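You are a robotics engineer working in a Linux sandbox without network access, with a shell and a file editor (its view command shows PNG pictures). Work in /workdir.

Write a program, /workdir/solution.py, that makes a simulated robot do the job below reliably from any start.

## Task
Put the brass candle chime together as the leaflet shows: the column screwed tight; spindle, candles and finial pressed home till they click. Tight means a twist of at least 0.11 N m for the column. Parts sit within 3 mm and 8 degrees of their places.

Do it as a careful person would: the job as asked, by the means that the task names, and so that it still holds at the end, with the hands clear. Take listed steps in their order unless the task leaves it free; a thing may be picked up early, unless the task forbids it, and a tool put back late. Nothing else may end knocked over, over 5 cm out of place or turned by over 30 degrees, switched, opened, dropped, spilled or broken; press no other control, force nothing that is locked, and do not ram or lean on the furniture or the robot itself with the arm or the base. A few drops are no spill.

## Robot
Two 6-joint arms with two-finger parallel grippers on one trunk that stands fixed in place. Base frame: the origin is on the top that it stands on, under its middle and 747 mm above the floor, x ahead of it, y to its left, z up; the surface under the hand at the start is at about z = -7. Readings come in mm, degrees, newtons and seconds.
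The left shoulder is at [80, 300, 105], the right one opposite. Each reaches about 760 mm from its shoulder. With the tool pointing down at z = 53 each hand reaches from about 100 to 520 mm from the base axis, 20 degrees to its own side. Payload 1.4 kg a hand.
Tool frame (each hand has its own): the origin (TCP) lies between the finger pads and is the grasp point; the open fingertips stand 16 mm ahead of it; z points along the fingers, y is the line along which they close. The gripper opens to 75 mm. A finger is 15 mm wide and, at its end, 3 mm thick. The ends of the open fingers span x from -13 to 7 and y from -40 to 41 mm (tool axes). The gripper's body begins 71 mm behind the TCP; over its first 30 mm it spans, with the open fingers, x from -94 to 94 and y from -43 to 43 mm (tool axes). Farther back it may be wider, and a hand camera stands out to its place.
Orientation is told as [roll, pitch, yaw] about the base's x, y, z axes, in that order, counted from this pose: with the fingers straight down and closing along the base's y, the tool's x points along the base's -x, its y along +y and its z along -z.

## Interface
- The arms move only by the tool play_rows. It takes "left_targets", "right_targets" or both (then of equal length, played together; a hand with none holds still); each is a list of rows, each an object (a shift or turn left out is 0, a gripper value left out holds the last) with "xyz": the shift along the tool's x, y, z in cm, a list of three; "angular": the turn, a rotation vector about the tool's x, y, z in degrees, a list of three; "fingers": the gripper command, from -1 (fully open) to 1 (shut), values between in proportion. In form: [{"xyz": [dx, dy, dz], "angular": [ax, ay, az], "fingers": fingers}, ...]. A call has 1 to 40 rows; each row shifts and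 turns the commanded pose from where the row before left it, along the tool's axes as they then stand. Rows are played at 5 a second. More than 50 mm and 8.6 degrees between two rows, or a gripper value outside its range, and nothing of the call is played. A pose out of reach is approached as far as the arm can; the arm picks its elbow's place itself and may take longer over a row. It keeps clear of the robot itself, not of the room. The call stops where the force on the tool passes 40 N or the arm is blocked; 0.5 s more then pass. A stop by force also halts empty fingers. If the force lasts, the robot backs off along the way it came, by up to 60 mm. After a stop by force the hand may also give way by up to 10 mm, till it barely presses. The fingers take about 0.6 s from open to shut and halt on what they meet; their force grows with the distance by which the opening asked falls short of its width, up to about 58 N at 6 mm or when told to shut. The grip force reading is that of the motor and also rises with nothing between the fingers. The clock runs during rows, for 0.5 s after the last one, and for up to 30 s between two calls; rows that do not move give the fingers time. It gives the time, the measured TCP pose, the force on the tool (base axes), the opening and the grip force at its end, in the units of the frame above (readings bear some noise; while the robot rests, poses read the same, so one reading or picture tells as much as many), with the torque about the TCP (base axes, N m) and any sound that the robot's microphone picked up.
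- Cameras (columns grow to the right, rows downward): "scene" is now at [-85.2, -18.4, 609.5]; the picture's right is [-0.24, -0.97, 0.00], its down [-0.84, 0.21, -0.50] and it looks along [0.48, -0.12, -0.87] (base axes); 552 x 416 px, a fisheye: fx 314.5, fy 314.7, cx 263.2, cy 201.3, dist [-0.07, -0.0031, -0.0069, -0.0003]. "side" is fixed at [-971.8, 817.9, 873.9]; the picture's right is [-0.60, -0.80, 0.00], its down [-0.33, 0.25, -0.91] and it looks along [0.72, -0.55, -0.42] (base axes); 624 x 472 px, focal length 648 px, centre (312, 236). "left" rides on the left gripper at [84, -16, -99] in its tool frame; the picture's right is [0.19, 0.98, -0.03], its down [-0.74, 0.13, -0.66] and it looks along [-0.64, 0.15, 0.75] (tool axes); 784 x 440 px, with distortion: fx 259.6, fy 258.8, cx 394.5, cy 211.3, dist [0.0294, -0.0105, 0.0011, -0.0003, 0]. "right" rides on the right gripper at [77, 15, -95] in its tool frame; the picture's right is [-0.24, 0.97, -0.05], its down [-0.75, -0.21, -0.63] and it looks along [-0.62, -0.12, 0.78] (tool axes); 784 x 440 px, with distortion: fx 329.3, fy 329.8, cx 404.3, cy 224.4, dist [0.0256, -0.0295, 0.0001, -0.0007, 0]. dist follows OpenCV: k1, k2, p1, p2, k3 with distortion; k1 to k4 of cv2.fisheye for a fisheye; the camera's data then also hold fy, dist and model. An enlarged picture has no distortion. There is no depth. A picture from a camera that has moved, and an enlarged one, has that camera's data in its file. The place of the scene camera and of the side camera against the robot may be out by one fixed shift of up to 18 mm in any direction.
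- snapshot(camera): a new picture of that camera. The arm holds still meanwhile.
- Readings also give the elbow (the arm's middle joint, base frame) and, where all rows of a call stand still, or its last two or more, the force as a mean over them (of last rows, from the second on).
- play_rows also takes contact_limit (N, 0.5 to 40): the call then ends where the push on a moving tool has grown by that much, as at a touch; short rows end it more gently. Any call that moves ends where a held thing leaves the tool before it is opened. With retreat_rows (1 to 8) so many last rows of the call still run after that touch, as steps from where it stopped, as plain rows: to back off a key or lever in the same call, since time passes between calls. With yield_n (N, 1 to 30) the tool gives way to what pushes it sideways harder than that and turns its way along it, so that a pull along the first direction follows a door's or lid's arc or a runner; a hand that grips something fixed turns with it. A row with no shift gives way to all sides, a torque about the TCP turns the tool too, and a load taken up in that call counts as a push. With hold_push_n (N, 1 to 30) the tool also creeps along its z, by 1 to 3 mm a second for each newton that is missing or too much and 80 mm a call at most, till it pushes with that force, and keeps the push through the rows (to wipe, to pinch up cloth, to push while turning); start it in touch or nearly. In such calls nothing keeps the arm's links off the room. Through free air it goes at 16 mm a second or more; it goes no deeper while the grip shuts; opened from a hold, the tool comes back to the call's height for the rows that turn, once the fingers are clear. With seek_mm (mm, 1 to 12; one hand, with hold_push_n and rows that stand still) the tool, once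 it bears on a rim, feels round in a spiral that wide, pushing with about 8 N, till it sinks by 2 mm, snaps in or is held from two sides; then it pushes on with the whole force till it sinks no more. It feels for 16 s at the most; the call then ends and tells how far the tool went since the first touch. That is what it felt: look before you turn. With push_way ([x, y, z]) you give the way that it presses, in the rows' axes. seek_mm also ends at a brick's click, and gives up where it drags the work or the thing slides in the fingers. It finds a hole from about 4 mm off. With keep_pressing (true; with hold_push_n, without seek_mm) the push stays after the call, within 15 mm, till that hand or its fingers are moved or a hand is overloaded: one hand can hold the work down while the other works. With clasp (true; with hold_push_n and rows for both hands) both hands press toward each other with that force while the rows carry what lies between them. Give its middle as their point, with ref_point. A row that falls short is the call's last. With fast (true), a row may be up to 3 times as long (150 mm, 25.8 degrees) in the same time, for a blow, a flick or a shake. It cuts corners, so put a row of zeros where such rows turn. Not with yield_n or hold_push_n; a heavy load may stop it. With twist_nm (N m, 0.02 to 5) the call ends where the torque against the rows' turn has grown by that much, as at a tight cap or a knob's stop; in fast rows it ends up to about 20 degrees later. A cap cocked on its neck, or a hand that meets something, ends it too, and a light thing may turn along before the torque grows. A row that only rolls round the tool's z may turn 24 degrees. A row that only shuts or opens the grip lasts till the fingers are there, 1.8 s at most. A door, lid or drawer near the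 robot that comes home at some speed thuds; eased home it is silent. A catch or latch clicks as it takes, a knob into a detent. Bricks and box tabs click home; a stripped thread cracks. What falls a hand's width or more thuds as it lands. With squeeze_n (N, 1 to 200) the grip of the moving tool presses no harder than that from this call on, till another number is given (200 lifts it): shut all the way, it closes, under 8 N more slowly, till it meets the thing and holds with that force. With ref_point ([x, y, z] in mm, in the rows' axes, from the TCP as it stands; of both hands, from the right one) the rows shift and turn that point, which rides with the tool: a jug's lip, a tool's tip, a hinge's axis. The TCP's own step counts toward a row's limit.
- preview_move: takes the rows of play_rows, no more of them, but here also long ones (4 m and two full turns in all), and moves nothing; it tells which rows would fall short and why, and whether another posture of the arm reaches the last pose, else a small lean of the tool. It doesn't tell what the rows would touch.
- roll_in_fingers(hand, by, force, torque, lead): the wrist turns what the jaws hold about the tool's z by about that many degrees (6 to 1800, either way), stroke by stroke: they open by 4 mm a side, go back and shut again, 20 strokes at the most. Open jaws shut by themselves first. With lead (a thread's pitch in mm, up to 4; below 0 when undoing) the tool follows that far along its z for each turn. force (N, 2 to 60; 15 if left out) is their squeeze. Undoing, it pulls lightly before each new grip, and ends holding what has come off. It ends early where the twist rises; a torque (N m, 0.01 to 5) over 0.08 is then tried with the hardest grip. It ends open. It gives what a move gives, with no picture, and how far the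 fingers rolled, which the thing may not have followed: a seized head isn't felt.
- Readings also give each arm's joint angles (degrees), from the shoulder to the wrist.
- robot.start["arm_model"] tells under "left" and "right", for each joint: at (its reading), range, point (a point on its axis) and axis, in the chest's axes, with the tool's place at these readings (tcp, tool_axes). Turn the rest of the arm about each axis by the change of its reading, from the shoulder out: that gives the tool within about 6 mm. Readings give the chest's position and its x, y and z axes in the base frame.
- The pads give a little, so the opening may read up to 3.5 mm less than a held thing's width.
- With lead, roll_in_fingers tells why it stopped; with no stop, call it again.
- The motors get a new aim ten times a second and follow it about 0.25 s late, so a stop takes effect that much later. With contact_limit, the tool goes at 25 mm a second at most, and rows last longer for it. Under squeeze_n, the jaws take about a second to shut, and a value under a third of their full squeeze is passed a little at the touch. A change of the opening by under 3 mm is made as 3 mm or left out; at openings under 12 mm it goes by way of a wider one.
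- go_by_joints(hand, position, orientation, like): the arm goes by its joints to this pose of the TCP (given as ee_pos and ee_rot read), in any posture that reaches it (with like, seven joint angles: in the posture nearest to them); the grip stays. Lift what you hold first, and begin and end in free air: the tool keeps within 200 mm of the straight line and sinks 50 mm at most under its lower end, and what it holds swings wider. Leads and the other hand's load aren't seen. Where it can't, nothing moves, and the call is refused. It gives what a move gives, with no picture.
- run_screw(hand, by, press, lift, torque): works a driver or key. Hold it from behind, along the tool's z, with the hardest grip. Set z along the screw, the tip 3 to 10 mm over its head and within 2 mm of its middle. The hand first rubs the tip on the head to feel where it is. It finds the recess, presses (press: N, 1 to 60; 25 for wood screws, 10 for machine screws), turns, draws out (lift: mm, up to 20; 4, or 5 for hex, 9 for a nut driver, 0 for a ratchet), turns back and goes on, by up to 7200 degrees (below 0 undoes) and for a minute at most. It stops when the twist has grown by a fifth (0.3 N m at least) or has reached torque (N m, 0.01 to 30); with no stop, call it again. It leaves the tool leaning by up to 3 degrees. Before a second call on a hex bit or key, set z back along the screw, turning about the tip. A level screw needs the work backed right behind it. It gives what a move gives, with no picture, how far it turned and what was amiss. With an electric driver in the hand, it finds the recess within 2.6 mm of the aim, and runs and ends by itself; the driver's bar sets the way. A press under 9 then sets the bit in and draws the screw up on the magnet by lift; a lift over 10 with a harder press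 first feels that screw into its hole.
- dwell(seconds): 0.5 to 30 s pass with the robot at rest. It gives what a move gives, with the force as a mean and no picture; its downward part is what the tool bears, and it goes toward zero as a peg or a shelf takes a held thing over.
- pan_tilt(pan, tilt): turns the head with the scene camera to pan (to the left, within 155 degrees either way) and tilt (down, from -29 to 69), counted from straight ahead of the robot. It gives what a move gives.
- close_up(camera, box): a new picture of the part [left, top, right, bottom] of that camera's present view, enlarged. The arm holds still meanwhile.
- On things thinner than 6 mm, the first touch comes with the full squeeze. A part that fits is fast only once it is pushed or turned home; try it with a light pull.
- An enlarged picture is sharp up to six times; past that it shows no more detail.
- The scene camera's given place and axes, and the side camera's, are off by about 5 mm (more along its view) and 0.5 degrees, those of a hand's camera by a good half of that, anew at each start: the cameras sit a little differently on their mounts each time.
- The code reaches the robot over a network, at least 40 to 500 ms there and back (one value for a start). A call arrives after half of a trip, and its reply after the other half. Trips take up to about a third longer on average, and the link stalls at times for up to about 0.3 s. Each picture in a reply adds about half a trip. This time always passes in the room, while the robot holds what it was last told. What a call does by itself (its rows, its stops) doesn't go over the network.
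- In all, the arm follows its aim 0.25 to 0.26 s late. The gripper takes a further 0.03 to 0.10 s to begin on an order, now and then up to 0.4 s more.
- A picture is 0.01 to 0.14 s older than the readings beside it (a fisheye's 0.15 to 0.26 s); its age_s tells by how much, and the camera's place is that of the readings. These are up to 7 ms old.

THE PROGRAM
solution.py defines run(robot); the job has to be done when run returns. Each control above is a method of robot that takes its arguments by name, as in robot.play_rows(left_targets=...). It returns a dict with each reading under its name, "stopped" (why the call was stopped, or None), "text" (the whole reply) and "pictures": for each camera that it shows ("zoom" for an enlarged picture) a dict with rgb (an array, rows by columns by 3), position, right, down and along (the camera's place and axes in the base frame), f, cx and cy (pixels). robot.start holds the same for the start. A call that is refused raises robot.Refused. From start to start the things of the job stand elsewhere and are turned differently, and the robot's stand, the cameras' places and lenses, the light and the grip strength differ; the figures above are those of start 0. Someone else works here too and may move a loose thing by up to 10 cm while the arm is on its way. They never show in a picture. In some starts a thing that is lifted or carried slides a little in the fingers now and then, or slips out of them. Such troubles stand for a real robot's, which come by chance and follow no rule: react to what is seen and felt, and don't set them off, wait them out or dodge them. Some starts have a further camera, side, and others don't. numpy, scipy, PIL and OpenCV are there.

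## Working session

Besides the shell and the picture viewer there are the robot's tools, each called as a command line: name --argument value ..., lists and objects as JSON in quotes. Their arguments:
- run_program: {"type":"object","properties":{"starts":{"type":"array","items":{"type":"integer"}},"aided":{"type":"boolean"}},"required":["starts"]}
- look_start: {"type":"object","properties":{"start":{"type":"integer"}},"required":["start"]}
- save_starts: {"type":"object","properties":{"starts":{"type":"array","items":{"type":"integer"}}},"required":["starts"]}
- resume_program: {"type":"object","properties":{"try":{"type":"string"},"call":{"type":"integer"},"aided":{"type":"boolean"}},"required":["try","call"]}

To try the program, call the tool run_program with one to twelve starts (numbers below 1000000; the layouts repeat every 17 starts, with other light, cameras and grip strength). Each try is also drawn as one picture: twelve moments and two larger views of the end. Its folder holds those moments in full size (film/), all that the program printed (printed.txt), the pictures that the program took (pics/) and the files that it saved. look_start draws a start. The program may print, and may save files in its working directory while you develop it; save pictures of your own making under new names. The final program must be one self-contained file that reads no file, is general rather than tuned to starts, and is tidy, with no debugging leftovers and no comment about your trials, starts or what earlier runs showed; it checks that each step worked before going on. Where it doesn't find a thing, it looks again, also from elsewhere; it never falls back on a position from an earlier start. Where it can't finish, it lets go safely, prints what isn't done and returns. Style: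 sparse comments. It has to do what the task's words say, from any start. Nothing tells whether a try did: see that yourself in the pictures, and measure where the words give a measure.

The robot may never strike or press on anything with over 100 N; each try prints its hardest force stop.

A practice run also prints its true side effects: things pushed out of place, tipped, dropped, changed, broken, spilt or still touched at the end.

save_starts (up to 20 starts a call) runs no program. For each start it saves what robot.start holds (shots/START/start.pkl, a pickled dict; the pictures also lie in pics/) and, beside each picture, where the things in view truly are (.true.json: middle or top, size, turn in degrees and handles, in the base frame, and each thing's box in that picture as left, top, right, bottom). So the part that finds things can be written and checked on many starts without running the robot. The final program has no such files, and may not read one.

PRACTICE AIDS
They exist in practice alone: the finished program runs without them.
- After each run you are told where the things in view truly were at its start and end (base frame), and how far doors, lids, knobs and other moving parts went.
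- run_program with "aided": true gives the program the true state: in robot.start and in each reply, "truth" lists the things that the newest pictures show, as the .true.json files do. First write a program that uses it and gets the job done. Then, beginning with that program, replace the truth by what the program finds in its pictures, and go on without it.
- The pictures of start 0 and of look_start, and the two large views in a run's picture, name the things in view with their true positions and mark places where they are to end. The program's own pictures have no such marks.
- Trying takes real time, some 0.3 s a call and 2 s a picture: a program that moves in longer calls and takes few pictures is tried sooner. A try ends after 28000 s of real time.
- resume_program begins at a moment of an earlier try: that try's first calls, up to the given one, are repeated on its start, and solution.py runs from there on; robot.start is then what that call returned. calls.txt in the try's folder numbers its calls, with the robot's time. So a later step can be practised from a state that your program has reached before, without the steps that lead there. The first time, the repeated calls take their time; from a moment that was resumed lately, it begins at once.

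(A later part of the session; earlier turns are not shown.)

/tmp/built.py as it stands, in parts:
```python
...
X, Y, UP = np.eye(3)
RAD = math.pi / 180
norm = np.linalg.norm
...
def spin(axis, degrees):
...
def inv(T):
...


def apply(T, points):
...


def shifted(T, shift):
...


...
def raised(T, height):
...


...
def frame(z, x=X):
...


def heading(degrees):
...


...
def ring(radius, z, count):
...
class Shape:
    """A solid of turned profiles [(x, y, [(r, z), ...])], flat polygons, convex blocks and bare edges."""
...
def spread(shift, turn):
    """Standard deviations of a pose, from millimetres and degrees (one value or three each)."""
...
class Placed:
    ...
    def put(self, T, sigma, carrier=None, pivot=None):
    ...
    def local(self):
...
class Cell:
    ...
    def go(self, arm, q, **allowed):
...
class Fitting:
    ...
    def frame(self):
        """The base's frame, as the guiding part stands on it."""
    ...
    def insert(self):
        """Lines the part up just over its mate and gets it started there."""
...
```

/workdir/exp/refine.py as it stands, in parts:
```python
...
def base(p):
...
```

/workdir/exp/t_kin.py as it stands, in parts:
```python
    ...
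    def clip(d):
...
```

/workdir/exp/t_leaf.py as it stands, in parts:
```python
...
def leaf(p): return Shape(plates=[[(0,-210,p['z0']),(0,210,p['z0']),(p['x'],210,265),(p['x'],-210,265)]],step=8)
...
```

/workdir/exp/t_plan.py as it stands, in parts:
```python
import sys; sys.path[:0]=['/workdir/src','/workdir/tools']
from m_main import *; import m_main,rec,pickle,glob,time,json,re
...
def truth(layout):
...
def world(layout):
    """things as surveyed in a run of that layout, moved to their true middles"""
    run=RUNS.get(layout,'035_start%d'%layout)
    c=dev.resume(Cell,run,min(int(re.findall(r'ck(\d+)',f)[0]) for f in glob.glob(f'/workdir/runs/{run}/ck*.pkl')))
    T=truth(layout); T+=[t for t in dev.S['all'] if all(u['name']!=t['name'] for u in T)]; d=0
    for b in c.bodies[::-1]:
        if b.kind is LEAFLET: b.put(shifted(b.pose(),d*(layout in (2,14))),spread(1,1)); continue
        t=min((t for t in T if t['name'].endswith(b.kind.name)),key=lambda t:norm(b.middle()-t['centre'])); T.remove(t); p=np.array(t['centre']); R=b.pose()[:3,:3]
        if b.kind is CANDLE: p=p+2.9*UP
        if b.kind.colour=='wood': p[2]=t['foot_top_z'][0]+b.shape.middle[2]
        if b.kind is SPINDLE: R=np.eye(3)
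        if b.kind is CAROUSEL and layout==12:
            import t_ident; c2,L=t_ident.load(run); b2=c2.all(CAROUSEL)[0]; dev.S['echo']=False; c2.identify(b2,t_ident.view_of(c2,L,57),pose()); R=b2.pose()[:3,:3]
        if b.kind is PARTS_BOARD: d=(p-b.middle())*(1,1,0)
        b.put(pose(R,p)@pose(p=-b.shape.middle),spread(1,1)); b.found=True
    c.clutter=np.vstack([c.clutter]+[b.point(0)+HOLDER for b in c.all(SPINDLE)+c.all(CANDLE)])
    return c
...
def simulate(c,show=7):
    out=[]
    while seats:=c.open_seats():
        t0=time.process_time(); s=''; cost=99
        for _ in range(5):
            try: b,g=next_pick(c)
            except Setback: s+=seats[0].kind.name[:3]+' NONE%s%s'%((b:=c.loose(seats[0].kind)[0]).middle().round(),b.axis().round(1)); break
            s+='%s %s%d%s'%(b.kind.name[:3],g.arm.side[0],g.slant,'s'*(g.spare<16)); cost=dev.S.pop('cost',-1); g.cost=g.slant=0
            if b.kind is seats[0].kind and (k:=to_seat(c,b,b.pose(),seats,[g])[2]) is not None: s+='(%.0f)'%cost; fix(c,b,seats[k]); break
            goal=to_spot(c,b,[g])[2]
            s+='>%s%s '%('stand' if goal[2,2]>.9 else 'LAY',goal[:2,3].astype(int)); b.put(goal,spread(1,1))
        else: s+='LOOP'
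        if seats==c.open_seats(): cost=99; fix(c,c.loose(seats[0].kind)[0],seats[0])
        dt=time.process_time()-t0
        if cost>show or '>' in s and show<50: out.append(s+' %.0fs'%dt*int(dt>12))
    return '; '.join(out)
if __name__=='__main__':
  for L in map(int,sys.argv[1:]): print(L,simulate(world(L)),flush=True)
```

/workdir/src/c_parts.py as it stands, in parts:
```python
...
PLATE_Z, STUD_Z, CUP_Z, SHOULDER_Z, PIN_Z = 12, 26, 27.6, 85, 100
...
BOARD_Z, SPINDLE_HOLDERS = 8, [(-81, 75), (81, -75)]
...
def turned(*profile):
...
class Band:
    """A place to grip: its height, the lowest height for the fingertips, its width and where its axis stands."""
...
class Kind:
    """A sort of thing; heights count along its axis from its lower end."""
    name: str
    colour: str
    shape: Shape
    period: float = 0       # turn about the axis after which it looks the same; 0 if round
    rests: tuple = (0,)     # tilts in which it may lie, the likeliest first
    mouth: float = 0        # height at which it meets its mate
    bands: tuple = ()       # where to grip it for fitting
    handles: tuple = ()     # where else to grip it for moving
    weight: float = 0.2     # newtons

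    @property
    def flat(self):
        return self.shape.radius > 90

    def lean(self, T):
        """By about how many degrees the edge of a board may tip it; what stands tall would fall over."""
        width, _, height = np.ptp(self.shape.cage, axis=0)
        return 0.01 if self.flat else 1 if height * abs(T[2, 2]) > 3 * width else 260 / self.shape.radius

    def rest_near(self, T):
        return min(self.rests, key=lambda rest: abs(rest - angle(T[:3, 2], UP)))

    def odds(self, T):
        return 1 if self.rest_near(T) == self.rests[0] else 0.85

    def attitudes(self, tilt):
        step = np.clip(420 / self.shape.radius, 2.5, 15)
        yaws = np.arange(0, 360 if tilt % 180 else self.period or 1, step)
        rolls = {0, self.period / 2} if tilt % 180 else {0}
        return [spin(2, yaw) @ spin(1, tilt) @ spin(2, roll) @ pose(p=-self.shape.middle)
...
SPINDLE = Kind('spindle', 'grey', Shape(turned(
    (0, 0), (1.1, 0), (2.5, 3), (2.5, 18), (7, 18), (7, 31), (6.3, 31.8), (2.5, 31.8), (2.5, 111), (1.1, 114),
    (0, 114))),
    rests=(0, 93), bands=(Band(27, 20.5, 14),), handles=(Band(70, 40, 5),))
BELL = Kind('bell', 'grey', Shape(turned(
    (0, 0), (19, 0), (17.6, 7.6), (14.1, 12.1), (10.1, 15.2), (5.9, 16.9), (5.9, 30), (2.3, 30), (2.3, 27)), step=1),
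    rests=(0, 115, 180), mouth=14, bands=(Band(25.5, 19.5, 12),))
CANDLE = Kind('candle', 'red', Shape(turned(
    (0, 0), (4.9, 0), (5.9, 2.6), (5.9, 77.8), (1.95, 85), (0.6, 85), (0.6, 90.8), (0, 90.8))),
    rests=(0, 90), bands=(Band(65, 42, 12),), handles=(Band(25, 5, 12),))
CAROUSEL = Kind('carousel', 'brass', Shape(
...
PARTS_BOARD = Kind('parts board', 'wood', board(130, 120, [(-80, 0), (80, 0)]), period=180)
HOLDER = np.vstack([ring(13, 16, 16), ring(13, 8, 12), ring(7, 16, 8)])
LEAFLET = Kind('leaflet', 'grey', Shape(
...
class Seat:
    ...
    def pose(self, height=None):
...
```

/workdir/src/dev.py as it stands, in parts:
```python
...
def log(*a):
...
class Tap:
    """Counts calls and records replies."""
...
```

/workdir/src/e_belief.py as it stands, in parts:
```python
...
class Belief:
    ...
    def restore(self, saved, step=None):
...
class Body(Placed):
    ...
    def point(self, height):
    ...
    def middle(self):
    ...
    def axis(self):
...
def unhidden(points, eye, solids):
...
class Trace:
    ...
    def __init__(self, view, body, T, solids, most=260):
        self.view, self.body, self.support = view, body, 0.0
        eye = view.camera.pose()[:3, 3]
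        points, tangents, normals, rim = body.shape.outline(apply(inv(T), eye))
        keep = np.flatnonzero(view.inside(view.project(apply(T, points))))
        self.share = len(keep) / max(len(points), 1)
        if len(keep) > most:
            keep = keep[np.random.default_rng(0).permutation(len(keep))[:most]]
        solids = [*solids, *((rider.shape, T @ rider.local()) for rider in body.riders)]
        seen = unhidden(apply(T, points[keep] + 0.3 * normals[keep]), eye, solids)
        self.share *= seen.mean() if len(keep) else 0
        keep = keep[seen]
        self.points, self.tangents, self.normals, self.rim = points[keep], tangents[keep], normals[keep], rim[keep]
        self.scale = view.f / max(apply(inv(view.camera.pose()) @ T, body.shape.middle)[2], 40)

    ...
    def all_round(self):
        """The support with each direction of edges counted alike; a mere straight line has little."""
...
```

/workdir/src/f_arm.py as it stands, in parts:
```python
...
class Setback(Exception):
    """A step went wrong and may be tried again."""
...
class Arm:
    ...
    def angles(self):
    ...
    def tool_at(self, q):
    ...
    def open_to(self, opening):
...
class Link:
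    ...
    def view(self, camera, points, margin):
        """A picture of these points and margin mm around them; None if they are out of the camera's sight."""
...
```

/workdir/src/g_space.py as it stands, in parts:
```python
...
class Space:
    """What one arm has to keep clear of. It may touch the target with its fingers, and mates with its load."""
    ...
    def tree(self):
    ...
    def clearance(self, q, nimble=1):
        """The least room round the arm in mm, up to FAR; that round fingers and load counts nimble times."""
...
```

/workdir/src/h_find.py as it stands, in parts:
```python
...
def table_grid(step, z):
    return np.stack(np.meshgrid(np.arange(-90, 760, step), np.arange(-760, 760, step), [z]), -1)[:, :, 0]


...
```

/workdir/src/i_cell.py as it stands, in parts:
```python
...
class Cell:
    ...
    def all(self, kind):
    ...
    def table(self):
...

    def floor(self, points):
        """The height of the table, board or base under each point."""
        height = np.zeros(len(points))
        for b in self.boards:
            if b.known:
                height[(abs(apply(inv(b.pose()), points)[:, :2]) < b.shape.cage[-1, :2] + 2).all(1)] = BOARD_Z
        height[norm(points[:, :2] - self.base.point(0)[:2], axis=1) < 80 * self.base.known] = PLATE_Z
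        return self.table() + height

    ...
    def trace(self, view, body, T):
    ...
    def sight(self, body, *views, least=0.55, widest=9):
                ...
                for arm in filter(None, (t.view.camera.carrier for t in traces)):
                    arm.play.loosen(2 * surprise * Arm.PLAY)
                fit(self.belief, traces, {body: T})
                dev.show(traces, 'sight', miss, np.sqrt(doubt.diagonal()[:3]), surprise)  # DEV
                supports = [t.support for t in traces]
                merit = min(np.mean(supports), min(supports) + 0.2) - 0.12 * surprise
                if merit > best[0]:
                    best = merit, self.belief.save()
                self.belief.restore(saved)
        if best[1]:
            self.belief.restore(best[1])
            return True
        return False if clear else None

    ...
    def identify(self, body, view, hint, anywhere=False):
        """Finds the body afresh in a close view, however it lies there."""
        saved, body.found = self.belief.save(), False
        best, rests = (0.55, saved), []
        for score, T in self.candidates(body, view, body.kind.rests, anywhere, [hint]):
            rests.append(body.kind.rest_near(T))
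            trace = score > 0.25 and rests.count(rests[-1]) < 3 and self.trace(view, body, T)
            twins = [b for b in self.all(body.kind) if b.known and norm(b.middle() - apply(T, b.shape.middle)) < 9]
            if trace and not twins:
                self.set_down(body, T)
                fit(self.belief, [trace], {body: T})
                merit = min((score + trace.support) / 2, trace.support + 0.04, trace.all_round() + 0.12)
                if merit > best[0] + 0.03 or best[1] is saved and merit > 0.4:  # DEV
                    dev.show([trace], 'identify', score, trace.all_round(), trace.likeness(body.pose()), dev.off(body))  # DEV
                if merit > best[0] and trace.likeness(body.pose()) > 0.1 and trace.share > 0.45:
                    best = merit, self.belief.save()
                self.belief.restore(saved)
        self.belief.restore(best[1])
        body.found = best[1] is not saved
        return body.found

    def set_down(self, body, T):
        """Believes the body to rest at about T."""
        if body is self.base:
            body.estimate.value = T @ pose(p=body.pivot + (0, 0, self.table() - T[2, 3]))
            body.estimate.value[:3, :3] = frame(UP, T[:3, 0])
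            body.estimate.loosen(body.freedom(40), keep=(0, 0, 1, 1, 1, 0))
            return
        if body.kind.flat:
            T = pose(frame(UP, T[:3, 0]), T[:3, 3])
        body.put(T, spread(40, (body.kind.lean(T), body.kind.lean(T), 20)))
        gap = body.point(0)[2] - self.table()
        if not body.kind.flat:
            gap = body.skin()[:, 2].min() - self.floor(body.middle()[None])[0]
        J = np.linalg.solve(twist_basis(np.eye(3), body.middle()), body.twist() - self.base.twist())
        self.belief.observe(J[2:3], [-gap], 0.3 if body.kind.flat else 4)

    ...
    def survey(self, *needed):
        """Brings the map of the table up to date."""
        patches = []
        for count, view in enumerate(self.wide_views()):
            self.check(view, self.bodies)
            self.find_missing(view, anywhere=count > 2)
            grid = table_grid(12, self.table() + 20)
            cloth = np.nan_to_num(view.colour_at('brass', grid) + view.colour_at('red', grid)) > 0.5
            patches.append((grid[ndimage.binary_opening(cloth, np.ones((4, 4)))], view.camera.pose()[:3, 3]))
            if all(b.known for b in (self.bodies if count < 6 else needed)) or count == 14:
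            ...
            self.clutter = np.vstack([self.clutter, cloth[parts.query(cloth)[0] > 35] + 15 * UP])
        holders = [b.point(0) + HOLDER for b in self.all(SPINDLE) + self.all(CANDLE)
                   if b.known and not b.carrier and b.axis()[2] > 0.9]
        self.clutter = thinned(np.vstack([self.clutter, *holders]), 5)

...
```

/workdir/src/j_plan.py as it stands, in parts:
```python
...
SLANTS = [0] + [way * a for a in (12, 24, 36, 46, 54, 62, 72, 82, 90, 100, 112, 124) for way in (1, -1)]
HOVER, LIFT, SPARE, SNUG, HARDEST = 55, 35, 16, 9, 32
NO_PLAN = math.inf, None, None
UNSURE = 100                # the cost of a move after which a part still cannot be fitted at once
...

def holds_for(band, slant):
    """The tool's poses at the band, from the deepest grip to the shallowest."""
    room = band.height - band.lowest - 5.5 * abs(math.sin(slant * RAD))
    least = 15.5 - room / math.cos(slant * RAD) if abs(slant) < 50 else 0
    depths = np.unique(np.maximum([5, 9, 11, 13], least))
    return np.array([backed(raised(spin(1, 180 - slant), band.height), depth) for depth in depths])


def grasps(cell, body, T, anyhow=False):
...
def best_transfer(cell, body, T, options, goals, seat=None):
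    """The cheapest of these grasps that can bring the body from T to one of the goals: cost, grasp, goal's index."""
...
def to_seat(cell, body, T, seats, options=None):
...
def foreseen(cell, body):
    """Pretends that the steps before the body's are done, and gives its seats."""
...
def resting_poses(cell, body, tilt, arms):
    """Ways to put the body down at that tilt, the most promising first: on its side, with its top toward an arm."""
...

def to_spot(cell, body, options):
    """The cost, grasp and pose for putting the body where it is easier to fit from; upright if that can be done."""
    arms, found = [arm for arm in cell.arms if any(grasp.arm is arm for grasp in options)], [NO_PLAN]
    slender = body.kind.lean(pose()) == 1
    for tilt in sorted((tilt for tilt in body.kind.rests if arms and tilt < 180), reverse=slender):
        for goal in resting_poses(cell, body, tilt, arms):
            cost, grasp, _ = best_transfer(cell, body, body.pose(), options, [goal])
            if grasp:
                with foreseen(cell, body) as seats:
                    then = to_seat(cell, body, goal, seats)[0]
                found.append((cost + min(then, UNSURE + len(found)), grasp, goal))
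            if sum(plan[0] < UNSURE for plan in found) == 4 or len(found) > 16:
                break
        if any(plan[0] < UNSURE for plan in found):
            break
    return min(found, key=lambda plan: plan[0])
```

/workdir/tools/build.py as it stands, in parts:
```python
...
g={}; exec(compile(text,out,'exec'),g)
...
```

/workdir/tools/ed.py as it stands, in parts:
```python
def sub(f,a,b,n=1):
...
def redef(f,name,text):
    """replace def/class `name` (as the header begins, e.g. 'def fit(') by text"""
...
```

View /tmp/m.png

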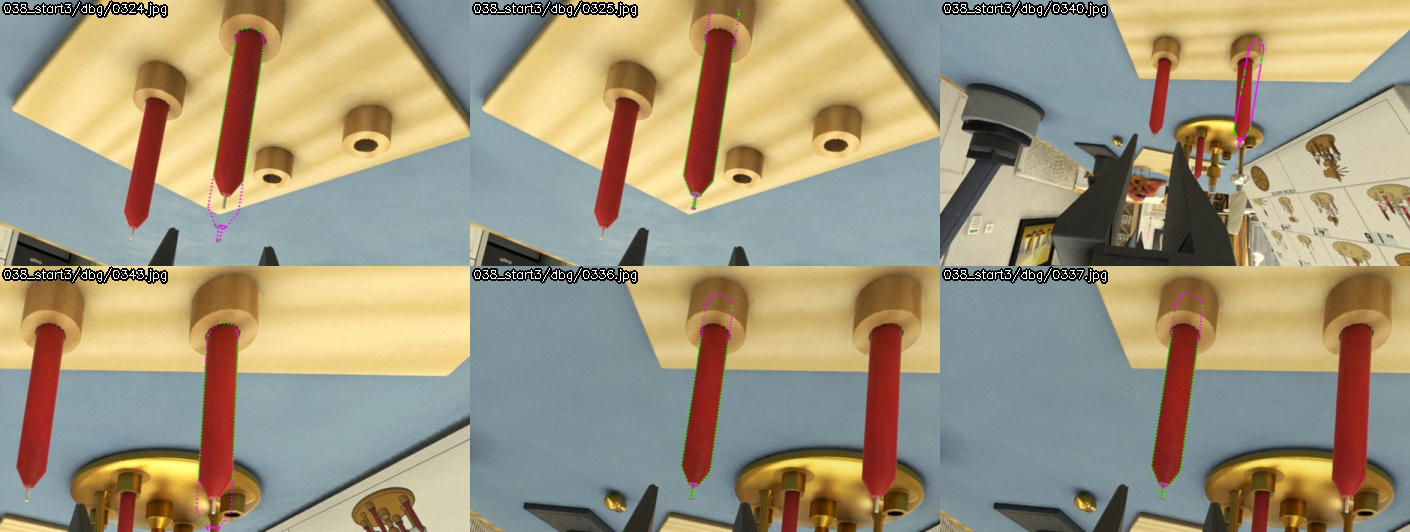

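```bash
cd /workdir && cat > /tmp/e.py <<'EOF'
import sys; sys.path.insert(0,'/workdir/tools')
from ed import *
sub('c_parts.py','HOLDER = np.vstack([ring(13, 16, 16), ring(13, 8, 12), ring(7, 16, 8)])','HOLDER = Shape(turned((13, 0), (13, 16), (7, 16)), step=3)')
sub('c_parts.py','''    def lean(self, T):
        """By about how many degrees the edge of a board may tip it; what stands tall would fall over."""
        width, _, height = np.ptp(self.shape.cage, axis=0)
        return 0.01 if self.flat else 1 if height * abs(T[2, 2]) > 3 * width else 260 / self.shape.radius
''','''    @property
    def slimness(self):
        width, _, height = np.ptp(self.shape.cage, axis=0)
        return height / max(width, 1)

    def in_holder(self, T):
        return self.slimness > 6 and T[2, 2] > 0.9

    def lean(self, T):
        """By about how many degrees the edge of a board may tip it; what stands tall would fall over."""
        return 0.01 if self.flat else 1 if self.slimness * abs(T[2, 2]) > 3 else 260 / self.shape.radius
''')
sub('c_parts.py','height / max(width, 1)','height / width')
sub('j_plan.py','''    slender = body.kind.lean(pose()) == 1
''','')
sub('j_plan.py','reverse=slender','reverse=bool(body.kind.slimness > 3)')
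sub('e_belief.py','''        seen = unhidden(apply(T, points[keep] + 0.3''','''        solids += [(HOLDER, T)] * bool(body.kind.in_holder(T) and not body.carrier)
        seen = unhidden(apply(T, points[keep] + 0.3''')
sub('i_cell.py','''        holders = [b.point(0) + HOLDER for b in self.all(SPINDLE) + self.all(CANDLE)
                   if b.known and not b.carrier and b.axis()[2] > 0.9]
''','''        holders = [b.point(0) + HOLDER.skin for b in self.bodies
                   if b.known and not b.carrier and b.kind.in_holder(b.pose())]
''')
redef('i_cell.py','def floor(','''
    def floor(self, points, margin=2):
        """The height of the table, board or base under each point."""
        height = np.zeros(len(points))
        for b in self.boards:
            if b.known:
                height[(abs(apply(inv(b.pose()), points)[:, :2]) < b.shape.cage[-1, :2] + margin).all(1)] = BOARD_Z
        height[norm(points[:, :2] - self.base.point(0)[:2], axis=1) < (78 + margin) * self.base.known] = PLATE_Z
        return self.table() + height

    def ground(self, body, camera):
        """One camera tells distance poorly: slides the body along the line of sight till it rests on something."""
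        skin, ray = body.skin(), body.middle() - camera.pose()[:3, 3]
        gap = 0 if body.kind.flat else (skin[:, 2] - self.floor(skin, -2)).min()
        body.estimate.value = shifted(body.estimate.value, ray * np.clip(gap / max(-ray[2], 1), -0.025, 0.025))
''')
sub('i_cell.py','''                merit = min((score + trace.support) / 2, trace.support + 0.04, trace.all_round() + 0.12)
''','''                self.ground(body, view.camera)
                merit = min((score + trace.support) / 2, trace.support + 0.04,
                            trace.all_round() + (0.3 if body.kind.flat else 0.12))
''')
sub('i_cell.py','''        if body.kind.flat:
            T = pose(frame(UP, T[:3, 0]), T[:3, 3])
''','''        if body.kind.lean(T) <= 1:
            T = pose(frame(UP * T[2, 2], T[:3, 0]), apply(T, body.pivot)) @ pose(p=-body.pivot)
''')
sub('i_cell.py','''                self.belief.restore(saved)
        return not gone
''','''                self.belief.restore(saved)
            self.ground(body, view.camera)
        return not gone
''')
sub('h_find.py','np.arange(-90, 760, step)','np.arange(-40, 760, step)')
sub('../workdir/exp/t_plan.py'.replace('../workdir','/workdir'),'+HOLDER for','+HOLDER.skin for')
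EOF
python3 /tmp/e.py && python3 tools/build.py; cd exp; python3 -c "
from t_plan import *
for L in range(17):
    T=truth(L); g=lambda n:[t for t in T if t['name'].endswith(n)]
    if not g('parts board'): continue
    B=g('parts board')[0]; F=pose(p=B['centre'])@spin(2,B['yaw'])
    print(L,B['centre'][:2],B['yaw'],*['%s%s'%(n[:3],' '.join(str(apply(inv(F),t['centre'])[:2].round().astype(int)) for t in g(n))) for n in ('base','column','finial','carousel','wheel','bell','leaflet')])
" | sed 's/  */ /g; s/\[ /[/g'; python3 ../tools/mont.py /tmp/m.png 1 0.7 ../runs/038_start14/dbg/0003.jpg
```

```text
2222 lines
0 [293.0, -381.0] -84.0 bas[-249 0] col[133 -203] fin[-131 -3] car[38 -150] whe[64 25] bel[-609 128] [-393 88] lea[-239 262]
1 [388.0, -291.0] -78.0 bas[-273 30] col[-160 44] fin[-137 -147] car[72 -139] whe[58 33] bel[-398 123] [-397 -107] lea[-275 268]
2 [304.0, -314.0] -95.0 bas[-291 -16] col[-188 65] fin[-98 42] car[74 -66] whe[64 43] bel[-486 -215] [-673 48] lea[-328 225]
3 [268.0, -338.0] -113.0 bas[-283 -7] col[-49 -147] fin[-147 -185] car whe[63 58] bel[-525 -234] [-345 -183] lea[-322 212]
4 [258.0, -395.0] -109.0 bas[-246 -68] col[-82 -23] fin[-27 -93] car[112 -157] whe[56 38] bel[-544 -173] [-399 -4] lea[-238 232]
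5 [286.0, -316.0] -94.0 bas[-293 42] col[-154 -68] fin[-48 -156] car[79 -122] whe[62 61] bel[-540 -120] [-635 197] lea[-266 277]
6 [368.0, -279.0] -77.0 bas[-315 47] col[-168 128] fin[-3 -80] car[-226 -153] whe[39 44] bel[-683 0] [-411 108] lea[-307 272]
7 [242.0, -381.0] -90.0 bas[-286 -16] col[-103 114] fin[71 -159] car[91 -64] whe[55 70] bel[-463 -123] [-196 122] lea[-237 279]
8 [333.0, -374.0] -84.0 bas[-289 9] col[-138 -17] fin[-97 -68] car[7 -84] whe[57 67] bel[-520 183] [-414 116] lea[-210 292]
9 [384.0, -474.0] -79.0 bas[-231 71] col[-126 -149] fin[-103 27] car[-83 -248] whe[31 42] bel[-388 78] [-675 38] lea[-242 277]
10 [281.0, -312.0] -91.0 bas[-250 -28] col[204 54] fin[-114 -66] car[88 -127] whe[33 52] bel[-446 -93] [-377 -106] lea[-192 258]
11 [270.0, -235.0] -103.0 bas[-259 18] col[-102 -184] fin[-163 -67] car[36 -75] whe[38 57] bel[-683 -22] [-218 -131] lea[-210 245]
12 [342.0, -368.0] -93.0 bas[-263 41] col[-191 -139] fin[-92 -172] car[95 -212] whe[64 54] bel[-676 8] [-411 107] lea[-282 260]
13 [335.0, -273.0] -92.0 bas[-268 21] col[-115 -196] fin[147 -4] car[26 -96] whe[49 26] bel[-513 -162] [-410 114] lea[-261 273]
14 [387.0, -235.0] -81.0 bas[-239 -33] col[149 -21] fin[-117 138] car[-173 -206] whe[32 51] bel[-570 73] [-495 -141] lea[-255 265]
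15 [276.0, -209.0] -105.0 bas[-269 0] col[-147 -210] fin[-165 -31] car[13 -129] whe[43 55] bel[-543 44] [-394 102] lea[-329 246]
16 [291.0, -366.0] -94.0 bas[-294 40] col[-187 -168] fin[-163 -28] car[-46 -84] whe[64 38] bel[-526 59] [-442 96] lea[-333 256]
```

View /tmp/m.png

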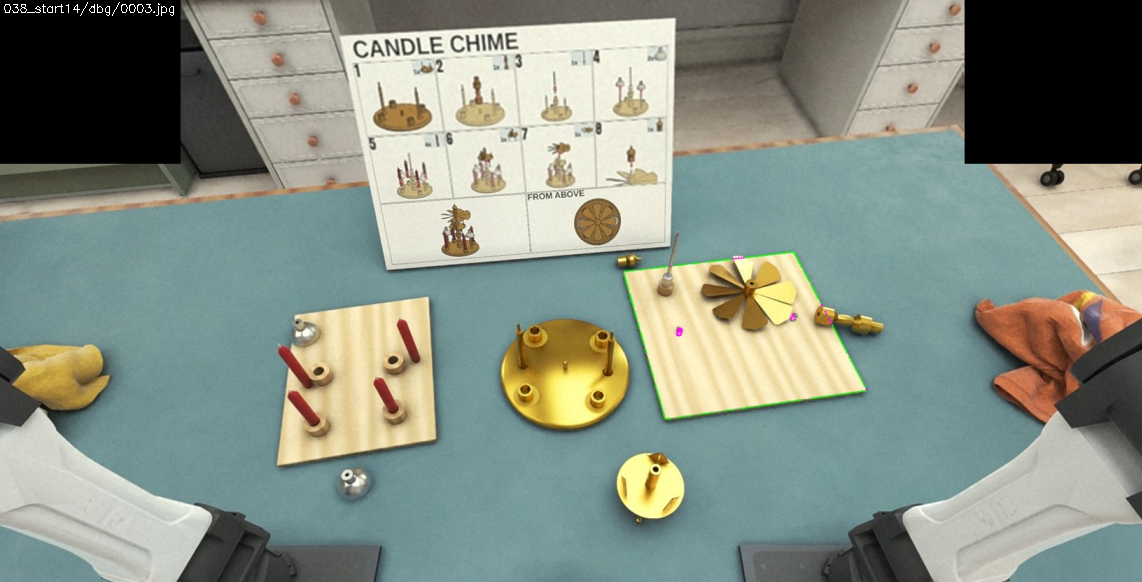

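```bash
cd /workdir/exp && cat > t_rand.py <<'EOF'
from t_plan import *
def scatter(c,b,centre,r,rng,tilt):
    others=np.vstack([o.skin() for o in c.bodies if o is not b and o.kind.colour!='wood']+[FIXED.skin[FIXED.skin[:,2]<20],c.clutter]); tree=cKDTree(others[others[:,2]<c.table()+110][:,:2]); leaf=c.all(LEAFLET)[0]
    for _ in range(3000):
        p=centre+heading(rng.uniform(0,360))*r*rng.uniform(0,1)**.5
        rolls=[spin(2,rng.uniform(0,360))@spin(1,tilt)@spin(2,roll)@pose(p=-b.shape.middle) for roll in (0,b.kind.period/2)]
        T=max(rolls,key=lambda T:apply(T,b.shape.skin)[:,2].min()); T=shifted(T,p); s=apply(T,b.shape.skin); f=c.floor(s)
        if np.ptp(f)>0 or f[0]>c.table()+9 or tree.query(s[:,:2])[0].min()<12 or p[0]<70 or apply(inv(leaf.pose()),p)[0]>0 or norm(abs(p[:2])-SHOULDER)<90 or (p[0]<125 and 160<abs(p[1])<420): continue
        b.put(raised(T,f[0]-s[:,2].min()),spread(1,1)); return
def make(seed):
    rng=np.random.default_rng(seed); c=world(seed%17); B=c.boards[0].pose()
    if B[1,0]>0: B=B@spin(2,180)
    scatter(c,c.all(COLUMN)[0],apply(B,(-70,-50,0)),200,rng,89); scatter(c,c.all(FINIAL)[0],apply(B,(-80,-20,0)),190,rng,85)
    scatter(c,c.all(CAROUSEL)[0],apply(B,(30,-100,0)),170,rng,123*(rng.random()<.2))
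    for b in c.all(BELL): scatter(c,b,c.boards[1].middle(),260,rng,115*(rng.random()<.1))
    if rng.random()<.3: b=c.all(CANDLE)[0]; scatter(c,b,b.middle(),100,rng,90)
    if rng.random()<.15: b=c.all(SPINDLE)[0]; scatter(c,b,b.middle(),100,rng,93)
    return c
if __name__=='__main__':
  for s in range(*map(int,sys.argv[1:])): print(s,simulate(make(s),18),flush=True)
EOF
(timeout 560 python3 t_rand.py 100 140 > /tmp/a.txt 2>&1 & timeout 560 python3 t_rand.py 140 180 > /tmp/b.txt 2>&1; wait); cat /tmp/a.txt /tmp/b.txt | sed 's/  */ /g; s/\[ /[/g' | cut -c1-250 | awk 'NF>1'; cat /tmp/a.txt /tmp/b.txt | wc -l
```

```text
102 col l100>LAY[271 48] col l62(6) 17s; bel r112>LAY[288 87] bel l112>LAY[435 167] bel l-82>LAY[452 186] bel r-72(12) 24s
103 bel NONE[311. 366. 9.][-0.9 -0.1 -0.4]
104 col r-72s(18)
105 fin l112>LAY[177 -55] fin r-46(8)
108 car r100>LAY[151 -82] car r90(10) 17s
109 col r-72>LAY[399 -164] col r-46(5)
110 col r-100>LAY[301 -396] col r-46(4); car r100>LAY[147 -28] car r90(11) 21s
111 fin r-46>LAY[153 -63] bel r12(2); can r-82>LAY[298 -156] can r-90>LAY[298 -156] can r-90>LAY[298 -156] can r-90>LAY[298 -156] can r-90>LAY[298 -156] LOOP 33s
113 car r-90>LAY[167 172] col l-46(8) 29s; fan r12>stand[280 -460] spi NONE[416. -199. -2.][0.3 0.9 -0.1]; can l-90>LAY[199 -1] can r90>LAY[311 -284] can r-90>LAY[344 -228] can r-90>LAY[344 -228] can r-90>LAY[344 -228] LOOP 59s; fin r100(22)
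117 fin l90(19)
118 bel r112>LAY[147 -15] bel r112>LAY[147 -15] bel r112>LAY[147 -15] bel r112>LAY[147 -15] bel r112>LAY[147 -15] LOOP 32s; car r100>LAY[145 10] car r90(10) 16s
119 can r90s>LAY[338 55] can l-90>LAY[344 252] can l-90>LAY[344 252] can l-90>LAY[344 252] can l-90>LAY[344 252] LOOP 37s
120 col r-90>LAY[145 -40] col r-46(4); can NONE[175. 348. 2.][-0.7 -0.7 0. ]
121 can l90>LAY[116 -91] can r90>LAY[201 -98] can r90>LAY[201 -98] can r90>LAY[201 -98] can r90>LAY[201 -98] LOOP 17s
124 bel r112>LAY[164 -92] bel l-72(13); can l-90>LAY[178 38] can l-90>LAY[178 38] can l-90>LAY[178 38] can l-90>LAY[178 38] can l-90>LAY[178 38] LOOP 16s
140 fin r-90>LAY[296 -393] fin r-46(8)
141 spi r-72s(21); bel r112s>LAY[164 -92] bel l-72(13)
142 can l-90>LAY[173 -63] can r90>LAY[218 -123] can r90>LAY[218 -123] can r90>LAY[218 -123] can r90>LAY[218 -123] LOOP 17s
144 spi r90s>LAY[108 -56] spi r-62(14); can l-90>LAY[180 59] can l-90>LAY[175 -22] can l-90>LAY[175 -22] can l-90>LAY[175 -22] can l-90>LAY[175 -22] LOOP 18s
145 fin r62>LAY[153 -63] col r-54(5); bel l-82>LAY[265 -192] bel l-72>LAY[265 -192] bel l-72>LAY[265 -192] bel l-72>LAY[265 -192] bel l-72>LAY[265 -192] LOOP 32s
146 can l-82>LAY[344 347] can l-90>LAY[344 347] can l-90>LAY[344 347] can l-90>LAY[344 347] can l-90>LAY[344 347] LOOP 22s
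147 fin r100(19)
148 col r-90>LAY[219 18] col r-54(5); can l-90s>LAY[218 -61] can l-90>LAY[218 -61] can l-90>LAY[218 -61] can l-90>LAY[218 -61] can l-90>LAY[218 -61] LOOP 24s
150 fin r-82>LAY[377 -236] fin r-46(8)
151 can l-90>LAY[175 -22] can l-90>LAY[175 -22] can l-90>LAY[175 -22] can l-90>LAY[175 -22] can l-90>LAY[175 -22] LOOP 21s
152 bel r112>LAY[147 -15] bel r112>LAY[147 -15] bel r112>LAY[147 -15] bel r112>LAY[147 -15] bel r112>LAY[147 -15] LOOP 31s; can l90>LAY[116 -33] can r90>LAY[202 -35] can l-90>LAY[173 -63] can l-90>LAY[173 -63] can l-90>LAY[173 -63] LOOP 17s
155 car r100>LAY[148 -48] car r90(10) 31s
156 fin l-46s>LAY[151 -75] col r72(8); bel l124>LAY[188 33] bel l112>LAY[188 33] bel l112>LAY[188 33] bel l112>LAY[188 33] bel l112>LAY[188 33] LOOP 31s
161 car r-12>stand[160 20] car r24(1)
162 bel l-82>LAY[163 -93] bel l-72>LAY[163 -93] bel l-72>LAY[163 -93] bel l-72>LAY[163 -93] bel l-72>LAY[163 -93] LOOP 28s
163 col r-72>LAY[402 42] col r-54(5) 14s; fin r90(18)
165 col r-90>LAY[186 20] col r-46(3); bel NONE[170. 265. 7.][-0.3 0.8 -0.4]
52
```

```bash
cd /workdir && cat > /tmp/e.py <<'EOF'
import sys; sys.path.insert(0,'/workdir/tools')
from ed import *
redef('j_plan.py','def holds_for(','''
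def holds_for(band, slant):
    """The tool's poses at the band, from the deepest grip to one with the very corners of the pads."""
    room = band.height - band.lowest - 5.5 * abs(math.sin(slant * RAD))
    least = 15.5 - room / math.cos(slant * RAD) if abs(slant) < 50 else 0
    spots = np.unique(np.maximum(PAD_SPOTS, least * UP), axis=0)
    return np.array([raised(spin(1, 180 - slant), band.height) @ pose(p=-spot) for spot in spots])
''')
sub('j_plan.py','''HOVER, LIFT,''','''PAD_SPOTS = [(0, 0, 5), (0, 0, 9), (0, 0, 11), (0, 0, 13), (3, 0, 13)]
HOVER, LIFT,''')
sub('c_parts.py','''bands=(Band(25.5, 19.5, 12),))''','''bands=(Band(25.5, 19.5, 12),), handles=(Band(3, -20, 37.5),), rocks=32)''')
sub('c_parts.py','''    mouth: float = 0 ''','''    rocks: float = 0        # tilt from which it surely rights itself
    mouth: float = 0 ''')
redef('j_plan.py','def to_spot(','''
def to_spot(cell, body, options):
    """The cost, grasp and pose for putting the body where it is easier to fit from; upright if that can be done."""
    arms, found = [arm for arm in cell.arms if any(grasp.arm is arm for grasp in options)], [NO_PLAN]
    tilts = sorted({body.kind.rocks, *body.kind.rests} - {180}, reverse=bool(body.kind.slimness > 3))
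    for tilt in tilts if arms else []:
        for goal in resting_poses(cell, body, tilt, arms):
            cost, grasp, _ = best_transfer(cell, body, body.pose(), options, [goal])
            if grasp:
                settled = goal if tilt > body.kind.rocks else pose(p=(*goal[:2, 3], *cell.floor(goal[None, :3, 3])))
                with foreseen(cell, body) as seats:
                    then = to_seat(cell, body, settled, seats)[0]
                found.append((cost + min(then, UNSURE + len(found)), grasp, goal))
            if sum(plan[0] < UNSURE for plan in found) == 4 or len(found) > 16:
                break
        if any(plan[0] < UNSURE for plan in found):
            break
    return min(found, key=lambda plan: plan[0])
''')
sub('/workdir/exp/t_plan.py',"; b.put(goal,spread(1,1))","; b.put(goal if goal[2,2]<.7 else pose(p=(*goal[:2,3],*c.floor(goal[None,:3,3]))),spread(1,1))")
sub('/workdir/exp/t_plan.py',"'stand' if goal[2,2]>.9 else","'stand' if goal[2,2]>.9 else 'rock' if goal[2,2]>.7 else")
sub('/workdir/exp/t_plan.py',"for _ in range(5):","for _ in range(4):")
sub('/workdir/exp/t_rand.py',"range(*map(int,sys.argv[1:]))","map(int,sys.argv[1:])")
EOF
python3 /tmp/e.py && python3 tools/build.py; cat > tools/rand.sh <<'EOF'
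cd /workdir/exp; A=""; B=""; i=0; for s in "$@"; do if ((i++%2)); then A="$A $s"; else B="$B $s"; fi; done
timeout 570 python3 t_rand.py $A > /tmp/a.txt 2>&1 & timeout 570 python3 t_rand.py $B > /tmp/b.txt 2>&1; wait; sort -n /tmp/a.txt /tmp/b.txt | sed 's/  */ /g; s/\[ /[/g' | cut -c1-250 | awk 'NF>1'; cat /tmp/a.txt /tmp/b.txt | wc -l
EOF
bash tools/rand.sh 103 111 113 118 119 120 121 124 142 144 145 146 148 151 152 156 162 165
```

```text
2226 lines
103 bel l-82>LAY[163 -93] bel l-72(12)
111 fin r-46>LAY[153 -63] bel r12(2); can r-46>stand[259 -180] can r12(2)
113 car l-100>LAY[147 28] col l-46(7) 32s; fan r12>stand[360 -480] spi NONE[416. -199. -2.][0.3 0.9 -0.1]; can l-46>LAY[342 -256] can r-46(13) 13s; fin r100(22)
118 bel l-90>LAY[164 -32] bel l-62>rock[361 332] bel l46(3) 16s; car r100>LAY[145 10] car r90(10) 20s
119 can r-54>LAY[324 118] can r-46(11)
120 col r-90>LAY[145 -40] col r-46(4); can NONE[175. 348. 2.][-0.7 -0.7 0. ]
124 bel l-100>LAY[155 67] bel l-72(13)
142 can l-90>LAY[223 -86] can r-46(13)
144 spi r90s>LAY[215 86] spi l-46(9); can l90>LAY[174 143] can r-46(11)
145 fin r62>LAY[153 -63] col r-54(5); bel l-82>LAY[265 -192] bel l-72>rock[307 203] bel r46(4) 15s
146 can l-72>LAY[505 322] can l-46(13)
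148 col r-90>LAY[219 18] col r-54(5); can l-46s>LAY[281 -60] can r-46(12)
151 can l90>LAY[144 62] can r-46(12)
152 bel l82>rock[164 -93] bel r-36(2); can l90>LAY[116 -33] can l-54>stand[159 -19] can r12(2) 14s
156 fin l-46s>LAY[151 -75] col r72(8); bel l-82>LAY[206 28] bel l-82>rock[273 34] bel r-24(2) 14s
162 bel l-82>rock[292 196] bel r36(3)
165 col r-90>LAY[186 20] col r-46(3) 13s; bel l-100>LAY[205 -32] bel l-72(12)
18
```

```bash
cd /workdir && cat > /tmp/e.py <<'EOF'
import sys; sys.path.insert(0,'/workdir/tools')
from ed import *
sub('c_parts.py','handles=(Band(70, 40, 5),)','handles=(Band(48, 35, 5), Band(9, 1, 5))')
sub('c_parts.py','handles=(Band(25, 5, 12),)','handles=(Band(40, 20, 12), Band(12, 1, 12))')
open('/workdir/src/dev.py','a').write('''
def clumsy(M,names):
    """practice of the recovery: lets each of these parts fall once"""
    names=list(names); use=M.use_load
    def f(cell,arm):
        b=arm.held
        if b.kind.name not in names: return use(cell,arm)
        names.remove(b.kind.name); sp=M.Space(cell,arm); rng=cell.rng
        for _ in range(3000):
            q=arm.angles()+rng.normal(0,1,6)*(15,15,15,30,30,30); T=arm.tool_at(q)@b.local(); p=M.apply(T,b.shape.middle)
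            if 50<p[2]<110 and 170<p[0]<440 and M.norm(p-b.middle())<200 and (T[2,2]<.3 or b.kind.name!='bell') and (T[2,2]>.9 or b.kind.name not in('fan wheel','carousel')) and sp.clearance(q)>14: cell.go(arm,q); break
        arm.open_to(45); log('THUD dropped',b.kind.name,b.middle()); raise M.Setback('dropped')
    M.use_load=f
''')
EOF
python3 /tmp/e.py && python3 tools/build.py && bash tools/rand.sh 113 120; cat > solution.py <<'EOF'
import sys,os; sys.path.insert(0,'/workdir/src')
import m_main,dev
def run(robot):
    k=int(os.getcwd().split('start')[-1])
    dev.clumsy(m_main,{5:['candle','bell'],9:['spindle','candle'],10:['bell','fan wheel'],11:['spindle','carousel'],7:['bell','candle']}.get(k,[]))
    m_main.run(dev.Tap(robot))
EOF
```

```text
2226 lines
113 car l-100>LAY[147 28] col l-46(7) 32s; fan r12>stand[360 -480] spi NONE[416. -199. -2.][0.3 0.9 -0.1]; can l-46>LAY[342 -256] can r-46(13) 15s; fin r100(22)
120 col r-90>LAY[145 -40] col r-46(4); can l-90>LAY[203 -68] can r-54(12)
2
```

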